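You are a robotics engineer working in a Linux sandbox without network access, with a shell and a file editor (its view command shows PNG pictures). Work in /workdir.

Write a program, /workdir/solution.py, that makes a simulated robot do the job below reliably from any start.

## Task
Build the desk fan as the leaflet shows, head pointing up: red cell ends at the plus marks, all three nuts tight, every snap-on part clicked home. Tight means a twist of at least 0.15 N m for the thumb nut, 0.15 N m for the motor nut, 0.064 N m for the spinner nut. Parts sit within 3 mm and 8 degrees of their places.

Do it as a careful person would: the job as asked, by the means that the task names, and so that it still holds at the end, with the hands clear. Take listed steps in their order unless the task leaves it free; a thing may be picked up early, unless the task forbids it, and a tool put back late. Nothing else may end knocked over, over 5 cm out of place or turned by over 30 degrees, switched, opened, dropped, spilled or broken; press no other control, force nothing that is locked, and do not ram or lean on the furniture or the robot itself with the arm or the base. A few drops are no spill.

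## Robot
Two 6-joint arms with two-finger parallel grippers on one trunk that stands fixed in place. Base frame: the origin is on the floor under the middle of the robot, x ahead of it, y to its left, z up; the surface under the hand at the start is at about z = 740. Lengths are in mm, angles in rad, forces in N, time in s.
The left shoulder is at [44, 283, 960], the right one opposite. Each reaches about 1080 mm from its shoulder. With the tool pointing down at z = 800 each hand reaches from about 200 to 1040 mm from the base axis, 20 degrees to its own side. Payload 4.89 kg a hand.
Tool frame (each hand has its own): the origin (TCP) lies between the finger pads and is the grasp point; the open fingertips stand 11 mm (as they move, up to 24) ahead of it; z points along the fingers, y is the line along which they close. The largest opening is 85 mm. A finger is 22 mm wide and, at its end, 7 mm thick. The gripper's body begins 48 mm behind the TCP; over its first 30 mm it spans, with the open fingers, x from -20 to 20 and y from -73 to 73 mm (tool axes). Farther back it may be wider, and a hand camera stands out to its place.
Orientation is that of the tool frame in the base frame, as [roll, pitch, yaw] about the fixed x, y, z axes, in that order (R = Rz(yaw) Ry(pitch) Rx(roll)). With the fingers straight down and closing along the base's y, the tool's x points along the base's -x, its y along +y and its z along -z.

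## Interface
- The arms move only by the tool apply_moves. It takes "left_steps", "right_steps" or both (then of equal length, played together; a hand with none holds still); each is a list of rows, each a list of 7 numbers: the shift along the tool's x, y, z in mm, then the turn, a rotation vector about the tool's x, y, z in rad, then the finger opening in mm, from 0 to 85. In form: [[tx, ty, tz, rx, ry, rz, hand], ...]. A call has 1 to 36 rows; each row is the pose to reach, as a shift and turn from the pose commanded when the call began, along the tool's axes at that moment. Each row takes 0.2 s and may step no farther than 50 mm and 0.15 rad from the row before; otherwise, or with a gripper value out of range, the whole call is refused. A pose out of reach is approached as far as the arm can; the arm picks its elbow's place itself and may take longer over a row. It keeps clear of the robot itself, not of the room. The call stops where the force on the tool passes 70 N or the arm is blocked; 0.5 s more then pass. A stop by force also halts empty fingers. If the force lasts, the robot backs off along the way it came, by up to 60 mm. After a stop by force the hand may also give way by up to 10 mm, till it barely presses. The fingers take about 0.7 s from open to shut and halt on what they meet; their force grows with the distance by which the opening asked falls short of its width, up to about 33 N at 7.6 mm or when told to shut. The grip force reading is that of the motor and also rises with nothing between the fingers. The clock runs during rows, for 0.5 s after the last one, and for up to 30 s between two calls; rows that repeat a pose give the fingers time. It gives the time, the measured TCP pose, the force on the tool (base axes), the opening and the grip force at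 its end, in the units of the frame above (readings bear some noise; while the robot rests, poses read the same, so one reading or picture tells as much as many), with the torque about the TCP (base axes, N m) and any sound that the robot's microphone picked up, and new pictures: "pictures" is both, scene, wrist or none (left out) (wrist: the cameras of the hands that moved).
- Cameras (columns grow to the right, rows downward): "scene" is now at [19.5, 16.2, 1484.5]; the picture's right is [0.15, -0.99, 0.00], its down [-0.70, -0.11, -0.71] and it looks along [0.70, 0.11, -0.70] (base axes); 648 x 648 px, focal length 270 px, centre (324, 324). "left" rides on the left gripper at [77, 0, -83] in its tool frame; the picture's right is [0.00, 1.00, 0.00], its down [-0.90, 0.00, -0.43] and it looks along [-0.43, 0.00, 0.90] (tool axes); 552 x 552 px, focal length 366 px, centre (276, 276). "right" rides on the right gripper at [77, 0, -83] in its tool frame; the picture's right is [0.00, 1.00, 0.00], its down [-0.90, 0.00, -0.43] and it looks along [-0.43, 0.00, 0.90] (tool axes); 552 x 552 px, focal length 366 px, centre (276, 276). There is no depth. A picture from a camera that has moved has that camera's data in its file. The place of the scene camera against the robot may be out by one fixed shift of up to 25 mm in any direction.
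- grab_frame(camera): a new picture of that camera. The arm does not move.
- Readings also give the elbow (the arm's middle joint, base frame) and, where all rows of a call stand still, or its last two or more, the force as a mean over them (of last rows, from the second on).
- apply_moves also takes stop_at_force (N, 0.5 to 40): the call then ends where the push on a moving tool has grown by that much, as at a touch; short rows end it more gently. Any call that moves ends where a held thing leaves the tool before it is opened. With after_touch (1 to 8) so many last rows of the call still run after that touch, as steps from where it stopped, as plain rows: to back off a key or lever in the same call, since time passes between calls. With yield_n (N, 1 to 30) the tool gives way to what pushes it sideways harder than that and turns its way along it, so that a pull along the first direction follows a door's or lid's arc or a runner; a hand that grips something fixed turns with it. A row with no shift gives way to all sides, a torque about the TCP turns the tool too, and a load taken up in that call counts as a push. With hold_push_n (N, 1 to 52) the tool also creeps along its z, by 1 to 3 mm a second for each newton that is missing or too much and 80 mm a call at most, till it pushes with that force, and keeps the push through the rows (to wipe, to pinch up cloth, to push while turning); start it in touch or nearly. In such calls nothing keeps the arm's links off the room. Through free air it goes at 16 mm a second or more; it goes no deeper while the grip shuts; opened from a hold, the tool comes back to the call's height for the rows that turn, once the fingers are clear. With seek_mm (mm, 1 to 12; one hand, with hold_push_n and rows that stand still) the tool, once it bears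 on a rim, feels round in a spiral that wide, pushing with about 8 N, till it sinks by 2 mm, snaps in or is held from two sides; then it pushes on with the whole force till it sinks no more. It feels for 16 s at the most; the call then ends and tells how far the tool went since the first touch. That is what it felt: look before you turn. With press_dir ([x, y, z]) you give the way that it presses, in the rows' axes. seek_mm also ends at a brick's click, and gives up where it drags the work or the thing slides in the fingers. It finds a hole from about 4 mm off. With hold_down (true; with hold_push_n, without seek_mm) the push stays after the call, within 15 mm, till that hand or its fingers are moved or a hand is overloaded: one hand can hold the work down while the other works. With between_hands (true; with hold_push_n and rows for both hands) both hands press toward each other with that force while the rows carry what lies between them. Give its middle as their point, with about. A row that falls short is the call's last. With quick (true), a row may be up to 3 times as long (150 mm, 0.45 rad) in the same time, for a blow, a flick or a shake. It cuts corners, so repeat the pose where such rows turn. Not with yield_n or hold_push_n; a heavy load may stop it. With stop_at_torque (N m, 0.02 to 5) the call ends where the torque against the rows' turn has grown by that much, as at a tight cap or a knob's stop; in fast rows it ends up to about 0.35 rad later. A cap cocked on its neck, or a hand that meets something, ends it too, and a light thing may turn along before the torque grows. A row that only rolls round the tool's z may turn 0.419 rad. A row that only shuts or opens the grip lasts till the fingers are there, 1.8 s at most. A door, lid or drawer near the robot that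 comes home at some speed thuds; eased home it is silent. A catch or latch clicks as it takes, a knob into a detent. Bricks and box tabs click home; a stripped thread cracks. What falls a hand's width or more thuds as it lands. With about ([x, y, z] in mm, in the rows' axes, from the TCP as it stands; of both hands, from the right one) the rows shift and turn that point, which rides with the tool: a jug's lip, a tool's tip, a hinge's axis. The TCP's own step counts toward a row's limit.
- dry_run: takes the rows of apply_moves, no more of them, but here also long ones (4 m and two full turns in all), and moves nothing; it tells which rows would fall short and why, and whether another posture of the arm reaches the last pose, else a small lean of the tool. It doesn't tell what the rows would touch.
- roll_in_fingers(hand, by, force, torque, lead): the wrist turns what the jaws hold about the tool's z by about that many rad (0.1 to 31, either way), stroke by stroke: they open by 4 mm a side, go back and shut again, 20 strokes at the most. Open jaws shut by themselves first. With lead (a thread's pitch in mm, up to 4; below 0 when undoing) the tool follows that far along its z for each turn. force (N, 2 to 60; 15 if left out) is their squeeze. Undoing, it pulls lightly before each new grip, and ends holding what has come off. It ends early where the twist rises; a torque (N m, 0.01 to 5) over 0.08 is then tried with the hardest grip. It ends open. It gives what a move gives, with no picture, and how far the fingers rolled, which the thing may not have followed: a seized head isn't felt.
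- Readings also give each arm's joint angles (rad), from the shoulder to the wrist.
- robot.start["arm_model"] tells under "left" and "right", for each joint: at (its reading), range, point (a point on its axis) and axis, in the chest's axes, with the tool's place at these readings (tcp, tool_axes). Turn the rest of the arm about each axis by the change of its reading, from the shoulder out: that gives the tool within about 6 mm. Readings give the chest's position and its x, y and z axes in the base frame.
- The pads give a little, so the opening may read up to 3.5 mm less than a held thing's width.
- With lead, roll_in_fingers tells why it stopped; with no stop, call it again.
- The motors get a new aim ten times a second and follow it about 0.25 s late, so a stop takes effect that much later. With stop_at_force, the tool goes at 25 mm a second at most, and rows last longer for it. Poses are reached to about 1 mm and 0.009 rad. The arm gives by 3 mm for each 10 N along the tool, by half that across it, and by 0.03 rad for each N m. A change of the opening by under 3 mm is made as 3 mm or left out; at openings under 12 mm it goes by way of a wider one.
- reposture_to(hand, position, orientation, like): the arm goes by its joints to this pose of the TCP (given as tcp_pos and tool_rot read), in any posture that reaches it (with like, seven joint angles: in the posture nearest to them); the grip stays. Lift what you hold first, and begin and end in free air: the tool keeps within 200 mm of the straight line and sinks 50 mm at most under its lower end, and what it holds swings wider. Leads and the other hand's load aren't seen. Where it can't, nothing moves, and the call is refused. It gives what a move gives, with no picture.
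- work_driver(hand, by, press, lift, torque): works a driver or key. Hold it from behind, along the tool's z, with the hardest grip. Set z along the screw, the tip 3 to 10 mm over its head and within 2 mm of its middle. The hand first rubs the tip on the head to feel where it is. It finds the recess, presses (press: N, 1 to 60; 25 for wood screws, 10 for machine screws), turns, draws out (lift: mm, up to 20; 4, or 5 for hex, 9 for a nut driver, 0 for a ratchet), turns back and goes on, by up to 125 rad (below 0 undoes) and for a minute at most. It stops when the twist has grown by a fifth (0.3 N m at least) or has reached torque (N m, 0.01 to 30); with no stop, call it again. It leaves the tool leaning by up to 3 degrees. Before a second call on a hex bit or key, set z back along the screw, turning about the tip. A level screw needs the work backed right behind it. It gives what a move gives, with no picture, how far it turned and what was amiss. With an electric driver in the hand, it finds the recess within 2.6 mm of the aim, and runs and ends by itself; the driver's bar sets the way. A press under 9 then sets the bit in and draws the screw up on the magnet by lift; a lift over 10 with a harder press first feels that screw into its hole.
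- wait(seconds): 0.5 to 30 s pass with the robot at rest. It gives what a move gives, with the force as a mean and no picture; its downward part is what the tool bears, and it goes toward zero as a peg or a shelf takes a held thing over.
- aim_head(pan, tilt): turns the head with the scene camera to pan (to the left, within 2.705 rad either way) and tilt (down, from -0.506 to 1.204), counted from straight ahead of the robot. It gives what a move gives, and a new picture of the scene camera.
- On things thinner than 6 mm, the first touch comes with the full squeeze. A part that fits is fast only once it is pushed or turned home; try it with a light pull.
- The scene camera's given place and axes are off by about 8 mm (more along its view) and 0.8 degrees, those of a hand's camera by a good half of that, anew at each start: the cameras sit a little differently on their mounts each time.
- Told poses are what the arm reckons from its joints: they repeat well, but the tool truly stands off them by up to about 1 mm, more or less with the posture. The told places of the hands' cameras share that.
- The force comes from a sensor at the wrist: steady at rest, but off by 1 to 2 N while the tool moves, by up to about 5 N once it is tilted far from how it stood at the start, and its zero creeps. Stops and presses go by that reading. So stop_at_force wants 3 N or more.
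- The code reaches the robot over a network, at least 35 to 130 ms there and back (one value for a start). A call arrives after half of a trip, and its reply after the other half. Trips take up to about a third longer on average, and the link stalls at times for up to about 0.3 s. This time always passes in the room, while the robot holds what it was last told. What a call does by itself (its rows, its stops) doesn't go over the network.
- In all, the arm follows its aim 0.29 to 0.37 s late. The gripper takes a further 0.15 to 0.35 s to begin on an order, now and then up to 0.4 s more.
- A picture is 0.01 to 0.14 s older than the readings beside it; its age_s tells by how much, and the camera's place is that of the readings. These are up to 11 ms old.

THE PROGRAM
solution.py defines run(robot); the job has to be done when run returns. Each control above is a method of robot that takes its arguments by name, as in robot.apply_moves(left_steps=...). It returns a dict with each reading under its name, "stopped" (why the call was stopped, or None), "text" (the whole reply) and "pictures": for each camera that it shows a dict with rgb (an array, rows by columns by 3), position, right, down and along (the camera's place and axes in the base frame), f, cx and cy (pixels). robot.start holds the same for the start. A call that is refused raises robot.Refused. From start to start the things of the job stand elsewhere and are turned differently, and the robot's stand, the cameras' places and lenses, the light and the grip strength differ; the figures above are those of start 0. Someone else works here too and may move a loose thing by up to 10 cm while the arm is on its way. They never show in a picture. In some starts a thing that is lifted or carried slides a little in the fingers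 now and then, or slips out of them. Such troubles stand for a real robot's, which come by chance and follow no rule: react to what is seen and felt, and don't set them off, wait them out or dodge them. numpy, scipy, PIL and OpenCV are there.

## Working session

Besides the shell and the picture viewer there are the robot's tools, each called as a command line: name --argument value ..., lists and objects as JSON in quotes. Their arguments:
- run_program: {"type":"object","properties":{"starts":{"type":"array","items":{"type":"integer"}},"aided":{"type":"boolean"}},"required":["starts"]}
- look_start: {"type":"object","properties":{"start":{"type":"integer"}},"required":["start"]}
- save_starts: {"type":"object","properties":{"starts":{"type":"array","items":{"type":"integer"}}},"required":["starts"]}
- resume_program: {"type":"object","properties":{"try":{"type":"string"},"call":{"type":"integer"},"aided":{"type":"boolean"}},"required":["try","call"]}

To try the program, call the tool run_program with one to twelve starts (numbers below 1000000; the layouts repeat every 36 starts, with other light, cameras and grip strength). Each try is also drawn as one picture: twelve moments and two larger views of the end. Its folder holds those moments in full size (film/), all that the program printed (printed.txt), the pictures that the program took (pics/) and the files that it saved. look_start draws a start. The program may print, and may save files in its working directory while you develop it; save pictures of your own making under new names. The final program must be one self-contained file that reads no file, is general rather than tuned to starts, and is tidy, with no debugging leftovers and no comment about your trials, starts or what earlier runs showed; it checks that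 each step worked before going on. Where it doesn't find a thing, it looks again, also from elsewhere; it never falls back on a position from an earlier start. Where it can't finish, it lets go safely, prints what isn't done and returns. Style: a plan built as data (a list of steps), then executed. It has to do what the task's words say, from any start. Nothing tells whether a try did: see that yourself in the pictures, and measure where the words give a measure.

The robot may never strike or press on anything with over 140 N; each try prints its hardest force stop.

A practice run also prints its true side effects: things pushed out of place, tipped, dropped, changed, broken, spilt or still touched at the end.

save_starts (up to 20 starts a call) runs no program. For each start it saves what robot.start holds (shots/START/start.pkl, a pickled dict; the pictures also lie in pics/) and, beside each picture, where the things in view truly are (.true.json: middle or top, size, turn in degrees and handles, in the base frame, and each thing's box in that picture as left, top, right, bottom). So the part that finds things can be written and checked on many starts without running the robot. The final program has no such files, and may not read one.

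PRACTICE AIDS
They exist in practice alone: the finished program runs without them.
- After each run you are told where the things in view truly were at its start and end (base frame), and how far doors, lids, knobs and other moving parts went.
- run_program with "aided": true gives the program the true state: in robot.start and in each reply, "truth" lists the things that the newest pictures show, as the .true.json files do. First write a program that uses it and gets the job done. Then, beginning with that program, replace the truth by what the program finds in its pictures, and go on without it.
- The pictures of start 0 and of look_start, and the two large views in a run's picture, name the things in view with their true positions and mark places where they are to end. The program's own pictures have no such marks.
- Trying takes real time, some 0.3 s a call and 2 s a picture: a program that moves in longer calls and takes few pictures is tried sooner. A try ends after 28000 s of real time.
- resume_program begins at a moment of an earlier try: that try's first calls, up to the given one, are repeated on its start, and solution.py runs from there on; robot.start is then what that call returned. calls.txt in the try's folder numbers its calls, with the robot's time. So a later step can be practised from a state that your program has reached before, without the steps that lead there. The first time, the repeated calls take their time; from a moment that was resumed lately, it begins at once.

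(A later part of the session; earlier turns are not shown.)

```bash
cd /workdir; cat src/c_fit.py
```

```text
# --------------------------------------------------------------------------- fitting shapes to pictures

def ramp(value, zero, one):
    return np.clip((value - zero) / (one - zero), 0, 1)


class View:
    """One picture of a hand's camera, with the places of the camera and the tool."""

    def __init__(self, picture, tool, opening, correction, held=None):
        self.rgb, self.f = np.asarray(picture["rgb"], np.uint8), float(picture["f"])
        self.centre = np.array([picture["cx"], picture["cy"]], float) - 0.5
        axes = np.array([picture["right"], picture["down"], picture["along"]], float).T
        self.told = frame(picture["position"], Rotation.from_matrix(axes).as_matrix())
        self.tool, self.opening, self.correction = tool, opening, correction
        self.riders = [(finger_shape(opening), np.eye(4))] + ([held] if held else [])
        self.cache = {}

    @property
    def pose(self):
        return self.told @ self.correction

    @property
    def eye(self):
        return self.pose[:3, 3]

    def from_tool(self, riders=1):
        """The same picture, placed in the tool frame."""
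        view = copy.copy(self)
        view.told, view.tool, view.riders = inv(self.tool) @ self.told, np.eye(4), self.riders[:riders]
        return view

    def project(self, points):
        q = apply(inv(self.pose), points)
        return self.centre + self.f * q[..., :2] / np.maximum(q[..., 2:], 1.0)

    def shows(self, points, blockers=(), border=6):
        """Which points lie in the picture and not behind the fingers, their load or a blocker."""
        pixels = self.project(points)
        seen = (pixels > border).all(1) & (pixels < np.array(self.rgb.shape[1::-1]) - 1 - border).all(1)
        for shape, pose, grow in [(s, self.tool @ p, 1.2) for s, p in self.riders] + [(*b, -0.2) for b in blockers]:
            back = inv(pose)
            seen[seen] = ~shape.hides(apply(back, points[seen]), apply(back, self.eye), grow)
        return seen

    def cached(self, name, make):
        if name not in self.cache:
            self.cache[name] = make()
        return self.cache[name]

    @property
    def smooth(self):
        """The picture with its dark tones lifted and its grain smoothed."""
        def make():
            lifted = 255 * ((self.rgb.astype(np.float32) + 12) / 267) ** 0.75
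            return cv2.GaussianBlur(lifted, (0, 0), 0.7)
        return self.cached("smooth", make)

    @property
    def edge_maps(self):
        """For eight directions, how clear an edge across that direction lies at or beside each pixel (0 to 255)."""
        def make():
            gx, gy = (cv2.Sobel(self.smooth, cv2.CV_32F, *d, scale=1 / 8) for d in ((1, 0), (0, 1)))
            xx, xy, yy = (cv2.blur((a * b).sum(2), (3, 3)) for a, b in ((gx, gx), (gx, gy), (gy, gy)))
            maps = []
            for a in np.arange(8) * math.pi / 8:
                power = np.sqrt(np.maximum((xx - yy) * math.cos(2 * a) + 2 * xy * math.sin(2 * a), 0))
                power = power * (power ** 2 / (xx + yy + 1e-3))
                maps.append(cv2.GaussianBlur(power / (power + 6), (0, 0), 0.6))
            return (255 * np.array(maps)).astype(np.uint8)
        return self.cached("edges", make)

    @property
    def colours(self):
        """How much each pixel is of each colour (0 to 255), judged against the table's own."""
        def make():
            log = np.log(cv2.GaussianBlur(self.rgb, (0, 0), 0.9).astype(np.float32) + 8)
            u, v, light = log[..., 0] - log[..., 1], log[..., 2] - log[..., 1], log[..., 1]
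            teal = (u < -0.22) & (np.abs(v) < 0.2)
            table = [np.median(c[teal]) for c in (u, v, light)] if teal.mean() > 0.03 else (-0.39, -0.02, 4.9)
            u, v, light = u - table[0], v - table[1], light - table[2]
            plain, tinted = ramp(np.abs(v), 0.14, 0.08), ramp(u, 0.14, 0.28)
            violet, bright = tinted * ramp(v, 0.06, 0.12), tinted * plain * ramp(light, -0.4, -0.15)
            maps = dict(table=ramp(u, 0.22, 0.12) * ramp(np.abs(v), 0.2, 0.12), violet=violet, bright=bright,
                        lilac=np.minimum(violet + 0.7 * bright * ramp(light, 0.25, 0.4), 1),
                        dark=tinted * plain * ramp(light, -0.15, -0.4), mesh=ramp(u, 0.03, 0.18) * plain,
                        green=ramp(u, 0.4, 0.25) * ramp(v, -0.12, -0.24), red=ramp(u, 0.55, 0.8),
                        gold=tinted * ramp(v, -0.1, -0.25), blue=ramp(u, 0.25, 0.1) * ramp(v, 0.15, 0.35))
            return {name: (255 * share).astype(np.uint8) for name, share in maps.items()}
        return self.cached("colours", make)

    @property
    def worth(self):
        """What each pixel tells of the table: the more the steeper it looks down, nothing behind the fingers."""
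        def make():
            rows, columns = self.rgb.shape[:2]
            pixels = np.stack(np.meshgrid(np.arange(4, columns, 8), np.arange(4, rows, 8)), -1)
            rays = np.c_[(pixels.reshape(-1, 2) - self.centre) / self.f, np.ones(pixels.size // 2)]
            rays = rays / np.linalg.norm(rays, axis=1, keepdims=True) @ self.pose[:3, :3].T
            worth = (self.shows(self.eye + 250 * rays) * np.maximum(-rays[:, 2], 0) ** 3).reshape(pixels.shape[:2])
            worth[-5:] = 0
            return cv2.resize(ndimage.minimum_filter(worth, 3, mode="nearest").astype(np.float32), (columns, rows))
        return self.cached("worth", make)


def visible_edges(view, shape, pose, blockers):
    """The shape's edge points that the view shows, and the direction across each edge in the picture."""
    eye = apply(inv(pose), view.eye)
    points, tangents = shape.edges(eye)
    keep = ~shape.hides(points, eye, -0.25)
    keep[keep] = view.shows(apply(pose, points[keep]), blockers)
    points, tangents = points[keep], tangents[keep]
    along = view.project(apply(pose, points + 0.2 * tangents)) - view.project(apply(pose, points))
    length = np.linalg.norm(along, axis=1)
    keep = length > 0.03
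    return points[keep], tangents[keep], along[keep][:, ::-1] * [-1, 1] / length[keep, None]


def edge_offsets(view, pixels, normals, reach):
    """How far along each normal the nearest clear edge lies, in pixels, and a weight for it."""
    steps = np.arange(-reach - 1, reach + 1.01, 0.25)
    across = pixels[:, None] + steps[:, None] * normals[:, None]
    profile = 0
    for side in (-1, 0, 1):
        at = (across + side * normals[:, None, ::-1] * [1, -1]).astype(np.float32)
        profile = profile + cv2.remap(view.smooth, at[..., 0], at[..., 1], cv2.INTER_CUBIC) / 3
    slope, steps = np.linalg.norm(profile[:, 4:] - profile[:, :-4], axis=2), steps[2:-2]
    middle = slope[:, 1:-1]
    peak = (middle >= slope[:, :-2]) & (middle > slope[:, 2:]) & (middle > 4)
    merit = np.where(peak, np.sqrt(middle) * np.exp(-0.5 * (steps[1:-1] / (0.6 * reach)) ** 2), 0)
    row, k = np.arange(len(pixels)), merit.argmax(1) + 1
    a, b, c = slope[row, k - 1], slope[row, k], slope[row, k + 1]
    offset = steps[k] + 0.25 * np.clip(0.5 * (a - c) / np.minimum(a - 2 * b + c, -1e-6), -1, 1)
    return offset, np.where(merit.max(1) > 0, np.minimum(b / 20, 1), 0)


@dataclass
class Match:
    """Points of a shape's edges, paired with the edges that a view shows."""
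    view: View
    points: np.ndarray
    normals: np.ndarray
    pixels: np.ndarray
    weights: np.ndarray

    def linear(self, pose):
        """The misses in pixels, and how they change with a step of the thing and of the camera."""
        world, camera = apply(pose, self.points), self.view.pose
        q = apply(inv(camera), world)
        miss = ((self.view.project(world) - self.pixels) * self.normals).sum(1)
        pull = self.view.f / q[:, 2:] * np.c_[self.normals, -(self.normals * q[:, :2]).sum(1) / q[:, 2]]
        outer = pull @ camera[:3, :3].T
        return miss, np.c_[outer, np.cross(world - pose[:3, 3], outer)], -np.c_[pull, np.cross(q, pull)]


def match_edges(view, shape, pose, reach, blockers=()):
    points, _, normals = visible_edges(view, shape, pose, blockers)
    pixels = view.project(apply(pose, points))
    offset, weights = edge_offsets(view, pixels, normals, reach) if len(points) else (np.zeros(0), np.zeros(0))
    return Match(view, points, normals, pixels + offset[:, None] * normals, weights)


@dataclass
class Fit:
    pose: np.ndarray
    share: float        # of the edge points in sight, the share that lies on a clear edge
    count: int          # edge points in sight
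    spread: np.ndarray  # how uncertain each of the six steps is


def refine(shape, pose, views, leeway, blockers=(), reaches=(4, 3, 2, 1.5, 1.5), expected=None):
    """Draws the shape onto the edges in the views. leeway: how far it may be off, in mm and rad."""
    expected = pose if expected is None else expected
    stiffness = np.diag(1 / np.maximum(leeway, 1e-5) ** 2)
    for reach in reaches:
        matches = [match_edges(view, shape, pose, reach, blockers) for view in views]
        clear = np.concatenate([m.weights for m in matches])
        for _ in range(3):
            miss, slope, _ = (np.concatenate(part) for part in zip(*(m.linear(pose) for m in matches)))
            weight = clear / (1 + (miss / (0.25 * reach)) ** 2) * min(4, 200 / max(len(miss), 1))
            off = np.r_[pose[:3, 3] - expected[:3, 3], rotvec(pose[:3, :3] @ expected[:3, :3].T)]
            normal = slope.T @ (slope * weight[:, None]) + stiffness
            pose = nudged(pose, -np.linalg.solve(normal, slope.T @ (weight * miss) + stiffness @ off))
    share = float(np.mean((np.abs(miss) < 0.8) * np.minimum(2 * clear, 1))) if len(miss) else 0.0
    return Fit(pose, share, len(miss), np.sqrt(np.diag(np.linalg.inv(normal))))


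def edge_scores(shape, poses, views, blockers=(), seen_at=None):
    """How well the shape's edges lie on the pictures' edges at each of these poses (0 to 1)."""
    total, count = np.zeros(len(poses)), 0
    for view in views:
        points, tangents, _ = visible_edges(view, shape, poses[len(poses) // 2] if seen_at is None else seen_at,
                                            blockers)
        thin = max(1, len(points) // 130)
        points, tangents = points[::thin], tangents[::thin]
        to_camera = (inv(view.pose) @ poses).astype(np.float32)
        turn = to_camera[:, :3, :3].transpose(0, 2, 1)
        q, t = points.astype(np.float32) @ turn + to_camera[:, None, :3, 3], tangents.astype(np.float32) @ turn
        flat = q[..., :2] / q[..., 2:]
        along = t[..., :2] - flat * t[..., 2:]
        direction = np.rint(np.arctan2(along[..., 0], -along[..., 1]) * (8 / math.pi)).astype(int) % 8
        pixel = np.rint(view.centre + view.f * flat).astype(int)
        pixel = np.clip(pixel, 0, np.array(view.rgb.shape[1::-1]) - 1)
        total += view.edge_maps[direction, pixel[..., 1], pixel[..., 0]].sum(1)
        count += len(points)
    return total / 255 / max(count, 1)


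def ladder(half, step):
    n = int(math.ceil(half / step))
    return np.arange(-n, n + 1) * step


def pose_grid(pose, xs=(0,), ys=(0,), zs=(0,), turns=((0, 0, 0),)):
    """The pose under every pairing of these shifts and turns, along the outer frame's axes."""
    shifts = np.stack(np.meshgrid(xs, ys, zs), -1).reshape(-1, 3)
    poses = np.repeat([nudged(pose, np.r_[0, 0, 0, t]) for t in turns], len(shifts), axis=0)
    poses[:, :3, 3] += np.tile(shifts, (len(turns), 1))
    return poses


def about_z(angles):
    return [(0, 0, a) for a in angles]


def search(shape, poses, views, leeway, blockers=(), tries=3, expected=None):
    """Refines the few best and distinct poses of a grid and gives the best fit."""
    scores, fits = edge_scores(shape, poses, views, blockers, expected), []
    probe = shape.edges(np.array([0, 0, 1e3]))[0][::7]
    for _ in range(tries):
        start = poses[scores.argmax()]
        fits.append(refine(shape, start, views, leeway, blockers, (3, 2, 1.5, 1.5)))
        apart = np.abs(probe @ (poses - start)[:, :3, :3].transpose(0, 2, 1) + (poses - start)[:, None, :3, 3])
        scores = np.where(apart.max((1, 2)) < 1.6, -1, scores)
        if scores.max() < 0:
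            break
    return max(fits, key=lambda fit: fit.share)


def camera_from_pads(view):
    """A first correction of the camera's place, from where the finger pads appear."""
    own, shape = view.from_tool(riders=0), pad_shape(view.opening)
    shifts = pose_grid(np.eye(4), ladder(12, 0.7), ladder(12, 0.7), ladder(24, 1.0))
    shifts[:, :3, 3] = shifts[:, :3, 3] @ own.pose[:3, :3].T
    fit = search(shape, shifts, [own], [20, 20, 20, 0.015, 0.015, 0.015], tries=6)
    return inv(own.told) @ inv(fit.pose) @ own.pose, fit.share


def camera_from_turns(views, shape, poses):
    """The camera's correction that lets one still thing, found at these poses, and the pads agree in all views."""
    correction, pose = views[0].correction, poses[0]
    pads = [view.from_tool(riders=0) for view in views]
    for reach in (1.5, 2, 1.5, 1.5):
        matches = [match_edges(v, shape, p, reach) for v, p in zip(views, poses)]
        pad_matches = [match_edges(v, pad_shape(v.opening), np.eye(4), 2) for v in pads]
        for softness in (5, 1, 0.4, 0.4):
            normal, pull = np.diag([0, 0, 0, 1e5, 1e5, 0, 0, 0, 0, 0, 0, 0]) + 1e-6 * np.eye(12), np.zeros(12)
            for m, moves, weight in [(m, 1, 1.0) for m in matches] + [(m, 0, 0.5) for m in pad_matches]:
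                miss, thing, camera = m.linear(pose if moves else np.eye(4))
                slope, weight = np.c_[thing * moves, camera], weight * m.weights / (1 + (miss / softness) ** 2)
                normal, pull = normal + slope.T @ (slope * weight[:, None]), pull + slope.T @ (weight * miss)
            step = -np.linalg.solve(normal, pull)
            pose, correction = nudged(pose, step[:6]), correction @ frame(step[6:9], rot(step[9:]))
            for view in views + pads:
                view.correction = correction
        poses = [pose] * len(views)
    return correction, refine(shape, pose, views, np.full(6, 1e-5), reaches=(1.5,))
```

```bash
cd /workdir; cat src/d_arm.py src/e_kinds.py src/f_find.py
```

```text
# --------------------------------------------------------------------------- arms

DOWN = frame(rotation=np.diag([-1.0, 1.0, -1.0]))   # fingers down, camera towards -x
STRETCH, ROLL = 808.0, 2.95                         # how far an arm may stretch and its wrist roll


class Trouble(Exception):
    """Something did not go as it should."""


class Dropped(Trouble):
    """The load left the fingers."""


class Link:
    """The robot with its newest reply."""

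    def __init__(self, robot):
        self.robot, self.reply = robot, robot.start

    def call(self, control, **arguments):
        self.reply = getattr(self.robot, control)(**arguments)
        return self.reply


@dataclass
class Posture:
    stretch: float      # from the shoulder to the first wrist joint
    roll: float         # of the last joint
    bones: np.ndarray   # elbow, end of the forearm, first wrist joint, wrist centre


class Arm:
    """One arm with its gripper and camera."""

    def __init__(self, link, name):
        self.link, self.name, self.side = link, name, 1 if name == "left" else -1
        self.shoulder = np.array([60.0, self.side * 420.0, 960.0])
        self.asked, self.correction = 85.0, np.eye(4)
        self.load, self.grip = None, None   # the thing held, and its pose in the tool frame

    def reading(self, what):
        return np.array(self.link.reply[f"{self.name}_{what}"], float)

    @property
    def pose(self):
        return frame(self.reading("tcp_pos"), Rotation.from_euler("xyz", self.reading("tool_rot")).as_matrix())

    @property
    def opening(self):
        return float(self.reading("gripper_width"))

    def posture(self, pose):
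        axis = pose[:3, 2]
        wrist = pose[:3, 3] - 242 * axis
        x, y, _ = wrist - self.shoulder
        heading = math.atan2(y, x) + self.side * math.asin(min(1.0, 134 / math.hypot(x, y)))
        out = np.array([math.cos(heading), math.sin(heading), 0])
        across = np.cross(UP, out)
        ahead = unit(np.cross(axis, across))
        joint = wrist - 100 * ahead
        far, high = (joint - self.shoulder) @ out, joint[2] - self.shoulder[2]
        stretch = math.hypot(far, high)
        rise = math.atan2(high, far) + math.acos(np.clip((425 ** 2 + stretch ** 2 - 392 ** 2) / (850 * stretch), -1, 1))
        elbow = self.shoulder + 425 * (math.cos(rise) * out + math.sin(rise) * UP)
        roll = math.atan2(np.cross(ahead, pose[:3, 0]) @ axis, -ahead @ pose[:3, 0])
        return Posture(stretch, roll, np.array([elbow, joint + self.side * 127 * across, joint, wrist]))

    def reaches(self, *poses):
        return all(p.stretch < STRETCH and abs(p.roll) < ROLL for p in map(self.posture, poses))

    def within_reach(self, pose):
        """The pose, drawn level towards the shoulder as far as need be."""
        for _ in range(6):
            excess = self.posture(pose).stretch - STRETCH - 3
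            if excess <= 0:
                break
            pose = shifted(pose, (excess + 0.5) * unit((self.shoulder - pose[:3, 3]) * [1, 1, 0]))
        return pose

    def path(self, start, goal, step=45.0):
        """Poses along the straight line; the wrist rolls the way round that stays in its range."""
        normal = np.cross(start[:3, 2], goal[:3, 2])
        swing = normal / max(np.linalg.norm(normal), 1e-9) * math.acos(np.clip(start[:3, 2] @ goal[:3, 2], -1, 1))
        twist = rotvec((rot(swing) @ start[:3, :3]).T @ goal[:3, :3])[2]

        def at(t):
            return frame(start[:3, 3] + t * (goal[:3, 3] - start[:3, 3]),
                         rot(t * swing) @ start[:3, :3] @ rot((0, 0, t * twist)))

        end = np.unwrap([self.posture(at(t)).roll for t in np.linspace(0, 1, 7)])[-1]
        twist += end - wrap(end)
        rows = max(1, math.ceil(max(gap(start, goal)[0] / step, math.hypot(np.linalg.norm(swing), twist) / 0.135)))
        return [self.within_reach(at(k / rows)) for k in range(1, rows + 1)]

    def follow(self, poses, **options):
        """Runs through the poses; tells why it was stopped, if it was."""
        while poses:
            back, rows = inv(self.pose), []
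            for pose in poses[:36]:
                step = back @ pose
                if rows and np.linalg.norm(rotvec(step)) > 2.8:
                    break
                rows.append([*map(float, step[:3, 3]), *map(float, rotvec(step)), self.asked])
            poses = poses[len(rows):]
            stopped = self.link.call("apply_moves", **{f"{self.name}_steps": rows}, **options)["stopped"]
            if stopped:
                return stopped
        return None

    def move(self, goal, step=45.0, exact=False):
        """A move through free air."""
        for _ in range(3 if exact else 1):
            distance, angle = gap(self.pose, goal)
            if distance < 0.15 and angle < 0.002:
                break
            stopped = self.follow(self.path(self.pose, goal, step))
            if stopped:
                raise Trouble(f"the {self.name} arm was stopped: {stopped}")

    def feel(self, goal, force=4.0, step=1.5):
        """A slow move that ends at a touch; tells whether it did."""
        return bool(self.follow(self.path(self.pose, goal, step), stop_at_force=force))

    def stand(self, rows=2, **options):
        return self.link.call("apply_moves", **{f"{self.name}_steps": [[0, 0, 0, 0, 0, 0, self.asked]] * rows},
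                              **options)

    def fingers(self, opening):
        self.asked = float(np.clip(opening, 0, 85))
        self.stand()
        return self.opening

    def view(self, picture=None):
        picture = picture or self.link.robot.grab_frame(camera=self.name)["pictures"][self.name]
        held = (self.load.kind.shape, self.grip) if self.load else None
        return View(picture, self.pose, max(self.opening, 0.0), self.correction, held)


# --------------------------------------------------------------------------- the things of the job

TURN = 2 * math.pi


@dataclass
class Grip:
    """A way to hold a thing, in its own frame."""
    width: float                    # of what the fingers close on
    tips: float                     # height of the fingertips
    yaws: tuple = None              # the tool's turn about the thing's z; None: any
    offsets: tuple = ((0, 0),)      # places of the pads' middle
    fitting: bool = True            # False: good only for moving the thing on the table

    def pose(self, yaw, offset, lean):
        """The tool's pose. It leans about the line along which the fingers close."""
        corner = 6.5 * abs(math.sin(lean)) - 4.5 * (1 - math.cos(lean))
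        return (upright(*offset, self.tips + corner + 4 * math.cos(lean), yaw) @ turned(y=-lean) @ DOWN
                @ frame((0, 0, 4 - tip_of(self.width))))


@dataclass(eq=False)
class Kind:
    name: str
    shape: Shape
    colour: str                     # of its upper faces
    period: float                   # the turn after which it looks the same; 0 if it is round
    grips: tuple = ()
    marks: tuple = ()               # telling points with their colours
    count: int = 1
    rests: tuple = (0.0,)           # heights over the table at which it may lie

    @cached_property
    def bounds(self):
        """Radius and height."""
        points = self.shape.edges(np.array([1e3, 0, 0]))[0]
        return np.hypot(points[:, 0], points[:, 1]).max(), points[:, 2].max()

    @property
    def radius(self):
        return self.bounds[0]

    @property
    def height(self):
        return self.bounds[1]

    def turns(self, step):
        """Turns about z that cover all its looks and move its rim by about this many mm each."""
        return np.linspace(0, self.period, max(1, math.ceil(self.period * self.radius / step)), endpoint=False)

    def leeway(self, shift, height, tilt):
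        return [shift, shift, height, tilt, tilt, 0.2 if self.period else 0]

    @cached_property
    def probes(self):
        """Groups of points with the colour that each should show: on the thing, around it and its marks."""
        if not self.colour:
            return [[mark for mark in self.marks if (mark[1] == "table") == around] for around in (False, True)]
        step = max(1.5, self.radius / 22)
        axis, levels = ladder(self.radius + 8, step), np.arange(0.5, self.height + 1, 2.0)
        grid = np.stack(np.meshgrid(axis, axis, levels, indexing="ij"), -1)
        solid = (self.shape.distance(grid.reshape(-1, 3)) < 0.6).reshape(grid.shape[:3])
        tops, foot = (solid * (levels + 1)).max(2), solid.any(2)
        inside = ndimage.distance_transform_edt(foot) * step > 2
        outside = np.abs(ndimage.distance_transform_edt(~ndimage.binary_fill_holes(foot)) * step - 5.5) < 0.7 * step
        groups = []
        for where, colour, count in ((inside, self.colour, 36), (outside, "table", 24)):
            cells = np.random.default_rng(0).permutation(np.argwhere(where))[:count]
            groups.append([((axis[i], axis[j], tops[i, j]), colour) for i, j in cells])
        return groups + ([list(self.marks)] if self.marks else [])


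FLATS, CROSS = (0, math.pi), (math.pi / 2, -math.pi / 2)
LEAFLET_MARKS = (tuple(((5, y, 8), "bright") for y in range(-204, 205, 24))
                 + tuple(((-7, y, 0), "table") for y in range(-200, 201, 40))
                 + tuple(((x, y, 0), "table") for x in (4, 12, 20) for y in (-222, 222)))

LEAFLET = Kind("leaflet", leaflet_shape(), None, TURN, marks=LEAFLET_MARKS)
TRAY = Kind("cell holder", tray_shape(), "dark", TURN)
BASE = Kind("base", base_shape(), "lilac", TURN)
BALLAST = Kind("ballast", ballast_shape(), "bright", 0, (Grip(32, 9),))
CELL = Kind("cell", cell_shape(), "green", TURN, (Grip(18.2, 6.6, FLATS, ((-20, 0), (20, 0))),),
            marks=(((28, 0, 17), "red"),), count=2, rests=(0.0, 4.0, 8.0))
BOARD = Kind("speed board", board_shape(), "green", TURN, (Grip(6, 12.5),),
             marks=(((-15, 3, 6), "bright"), ((4, 3, 11), "blue"), ((-4, -3, 11), "blue")))
DECK = Kind("deck", deck_shape(), "lilac", TURN, (Grip(43.8, 7.7),))
KNOB = Kind("speed knob", knob_shape(), "bright", TURN, (Grip(24, 3),))
YOKE = Kind("yoke", yoke_shape(), "violet", math.pi, (Grip(29.6, 0.8, FLATS, ((26, 0), (-26, 0))),))
THUMB_NUT = Kind("thumb nut", thumb_nut_shape(), "dark", 0, (Grip(29.6, 7),))
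MOTOR_GUARD = Kind("motor guard", motor_guard_shape(), "mesh", math.pi, (Grip(39.6, 12),))
CAP = Kind("pivot cap", cap_shape(), "bright", math.pi,
           (Grip(41.2, 9.5, FLATS), Grip(15.5, 8, CROSS, fitting=False)), count=2)
MOTOR = Kind("motor", motor_shape(), "bright", math.pi, (Grip(24, 22.5, FLATS), Grip(32, 18, CROSS, fitting=False)))
MOTOR_NUT = Kind("motor nut", motor_nut_shape(), "dark", 0, (Grip(49, 5),))
ROTOR = Kind("rotor", rotor_shape(), "violet", TURN / 5, (Grip(28, 15),))
SPINNER_NUT = Kind("spinner nut", spinner_nut_shape(), "bright", 0, (Grip(25.4, 4),))
DOMED_GUARD = Kind("domed guard", domed_guard_shape(), "mesh", math.pi, (Grip(36.8, 30),))
PIN = Kind("push pin", rivet_shape(), "dark", 0, (Grip(13, 11.5, offsets=((4.5, 0), (-4.5, 0), (0, 0))),),
           count=2, rests=(0.0, 10.3))
PLUG = Kind("hub plug", plug_shape(), "violet", 0, (Grip(38.2, 9),),
            marks=(((0, 0, 17), "gold"), ((6, 0, 17), "gold"), ((-6, 0, 17), "gold")))

KINDS = (LEAFLET, TRAY, BASE, DECK, YOKE, MOTOR_GUARD, DOMED_GUARD, ROTOR, CELL, MOTOR_NUT, PLUG, BOARD, MOTOR,
         BALLAST, THUMB_NUT, CAP, SPINNER_NUT, KNOB, PIN)


@dataclass(eq=False)
class Thing:
    kind: Kind
    pose: np.ndarray
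    fitted: bool = False            # it is part of the fan by now

    @property
    def solid(self):
        return self.kind.shape, self.pose

    @property
    def position(self):
        return self.pose[:3, 3]

    def distance(self, points):
        return self.kind.shape.distance(apply(inv(self.pose), points))


# --------------------------------------------------------------------------- finding things on the table

class Chart:
    """The colours that some views show over a stretch of the table, as maps seen from above."""
    STEP = 2.5

    def __init__(self, views, low, high):
        self.views, self.low = views, np.array(low, float)
        self.size = tuple(int(n) for n in (np.array(high) - low) / self.STEP)
        self.layers, self.worths = {}, {}

    def warp(self, view, picture, level):
        plane = np.array([[self.STEP, 0, self.low[0]], [0, self.STEP, self.low[1]], [0, 0, TABLE_Z + level], [0, 0, 1]])
        lens = np.array([[view.f, 0, view.centre[0]], [0, view.f, view.centre[1]], [0, 0, 1]])
        return cv2.warpPerspective(picture, lens @ (inv(view.pose) @ plane)[:3], self.size,
                                   flags=cv2.INTER_LINEAR | cv2.WARP_INVERSE_MAP)

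    def layer(self, colour, height):
        """Where this colour is at this height. Bare table needs to show in one view only."""
        level = 6 * round(height / 6)
        if (colour, level) not in self.layers:
            if colour == "table":
                shares = (self.warp(v, v.colours[colour] * (v.worth > 0.1), level) for v in self.views)
                layer = reduce(np.maximum, shares)
            else:
                if level not in self.worths:
                    self.worths[level] = sum(self.warp(v, v.worth, level) for v in self.views) + 0.02
                layer = sum(self.warp(v, v.colours[colour] * v.worth, level) for v in self.views) / self.worths[level]
            self.layers[colour, level] = np.pad(layer.astype(np.uint8), 92)
        return self.layers[colour, level]

    def likeness(self, kind):
        """For each place, how well the kind's colours fit there (0 to 1), and the turn at which they do."""
        columns, rows = self.size
        best, turns = np.zeros((rows, columns), np.float32), np.zeros((rows, columns), np.float32)
        for yaw in kind.turns(7):
            score, turn = np.ones((rows, columns), np.float32), rot((0, 0, yaw))
            for floor, group in zip((0.0, 0.3, 0.4), kind.probes):
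                total = np.zeros((rows, columns), np.uint16)
                for point, colour in group:
                    i, j = np.rint((turn @ point)[:2] / self.STEP).astype(int) + 92
                    total += self.layer(colour, point[2])[j:j + rows, i:i + columns]
                score *= np.float32(floor) + total * np.float32((1 - floor) / 255 / len(group))
            turns[score > best] = yaw
            np.maximum(best, score, out=best)
        return best, turns

    def proposals(self, kind, taken, most):
        """The likeliest poses of the kind that are clear of the things taken."""
        score, turns = self.likeness(kind)
        poses, floor = [], max(0.1, 0.3 * score.max())
        for _ in range(40):
            j, i = np.unravel_index(score.argmax(), score.shape)
            if score[j, i] < floor or len(poses) == most:
                break
            pose = upright(*(self.low + self.STEP * np.array([i, j])), TABLE_Z, turns[j, i])
            if not any(clashes(Thing(kind, pose), other) for other in taken):
                poses.append(pose)
            cv2.circle(score, (int(i), int(j)), int(max(0.7 * kind.radius, 9) / self.STEP), 0, -1)
        return poses


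def clashes(thing, other):
    """Whether two things would take up the same room."""
    if {thing.kind, other.kind} == {CELL, TRAY}:
        return False
    small, large = sorted((thing, other), key=lambda t: t.kind.radius)
    if large.kind in (LEAFLET, TRAY, YOKE, CELL, CAP, BOARD):
        return large.distance(small.position + np.outer((4, 0.7 * small.kind.height), UP)).min() < 1
    return np.linalg.norm((small.position - large.position)[:2]) < 0.7 * large.kind.radius + 0.3 * small.kind.radius


def nearest_views(views, pose, kind, most=3):
    """The views that show the place best."""
    ring = apply(pose, [(x * kind.radius, y * kind.radius, 10) for x, y in ((0, 0), (1, 0), (-1, 0), (0, 1), (0, -1))])
    merits = [v.shows(ring).mean() ** 2 / np.linalg.norm(v.eye - ring[0]) ** 2 for v in views]
    return [views[k] for k in np.argsort(merits)[::-1][:most] if merits[k] > 0]


def colour_match(kind, pose, views, blockers):
    """How well the colours on the thing and of its marks agree with the views (0 to 1)."""
    match = 1.0
    for floor, group in zip((0.0, 0.4), kind.probes[::2]):
        points, shares = apply(pose, [point for point, _ in group]), []
        for view in views:
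            pixels = np.rint(view.project(points)).astype(int)
            shares += [view.colours[colour][y, x] / 255
                       for (x, y), (_, colour), seen in zip(pixels, group, view.shows(points, blockers)) if seen]
        match *= floor + (1 - floor) * (np.mean(shares) if shares else 0.5)
    return match


def settle(kind, pose, views, blockers, span):
    """Fits a thing that lies on the table within the span of this pose, at any turn; gives the fit and its merit."""
    pixel = min(np.linalg.norm(view.eye - pose[:3, 3]) / view.f for view in views)
    pose, leeway = upright(*pose[:2, 3], TABLE_Z, yaw_of(pose)), kind.leeway(5, 0.5, 0.003)
    wobble = ladder(7 / kind.radius, 2 * pixel / kind.radius) if kind.period else [0]
    shifts = ladder(span, 1.6 * pixel)
    fits = [search(kind.shape, pose_grid(pose, shifts, shifts, [rest], about_z(wobble)), views, leeway, blockers, 2)
            for rest in kind.rests]
    best = max(fits, key=lambda fit: fit.share + 0.1 * (fit is fits[0]))
    fits = [best]
    if kind.period:
        near = ladder(1, 1)
        fits.append(search(kind.shape, pose_grid(best.pose, near, near, turns=about_z(kind.turns(1.5 * pixel))),
                           views, leeway, blockers, 3, best.pose))
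    if kind is CELL and len(views) > 1:
        slopes = [best.pose[:3, 1] * a for a in ladder(0.24, 0.04)]
        fit = search(kind.shape, pose_grid(best.pose, ladder(3, 1), ladder(3, 1), ladder(4, 1), slopes), views,
                     kind.leeway(5, 4, 0.15), blockers, 2)
        x = fit.pose[:3, 0]
        lying = frame(apply(fit.pose, (0, 0, 9)), rot((0, 0, yaw_of(fit.pose))) @ rot((0, -math.asin(x[2]), 0)))
        if fit.share > best.share + 0.1:
            fits.append(Fit(lying @ frame((0, 0, -9)), fit.share, fit.count, fit.spread))
    merits = [fit.share * min(1, fit.count / 25) * (0.25 + 0.75 * colour_match(kind, fit.pose, views, blockers))
              for fit in fits]
    return fits[int(np.argmax(merits))], max(merits)


def find_things(views, wanted, known, low, high):
    """Looks for things of the wanted kinds between the two corners; gives those found."""
    chart, found = Chart(views, low, high), []
    for large in (True, False):
        taken, offers = known + found, []
        blockers = [thing.solid for thing in taken]
        for kind in dict.fromkeys(k for k in wanted if (k.radius > 50) == large):
            poses = chart.proposals(kind, taken, wanted.count(kind) + (1 if large else 3))
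            if kind is PIN:
                poses += [tray.pose @ frame((38.3, g * 22, 0)) for tray in taken if tray.kind is TRAY for g in SIDES]
            for pose in poses:
                near = nearest_views(views, pose, kind)
                if near:
                    nearby = [b for b in blockers if np.linalg.norm(b[1][:3, 3] - pose[:3, 3]) < 250]
                    fit, merit = settle(kind, pose, near, nearby, 6 + kind.radius / 40)
                    offers.append((merit, Thing(kind, fit.pose)))
        for merit, thing in sorted(offers, key=lambda offer: -offer[0]):
            missing = wanted.count(thing.kind) - sum(other.kind is thing.kind for other in found)
            if merit > 0.25 and missing and not any(clashes(thing, other) for other in known + found):
                found.append(thing)
                thing.merit = merit; thing.rivals = [(round(m, 2), t.kind.name) for m, t in offers if t is not thing and (t.kind is thing.kind or gap(t.pose, thing.pose)[0] < 15) and m > .2]  # DEV
    return found
```

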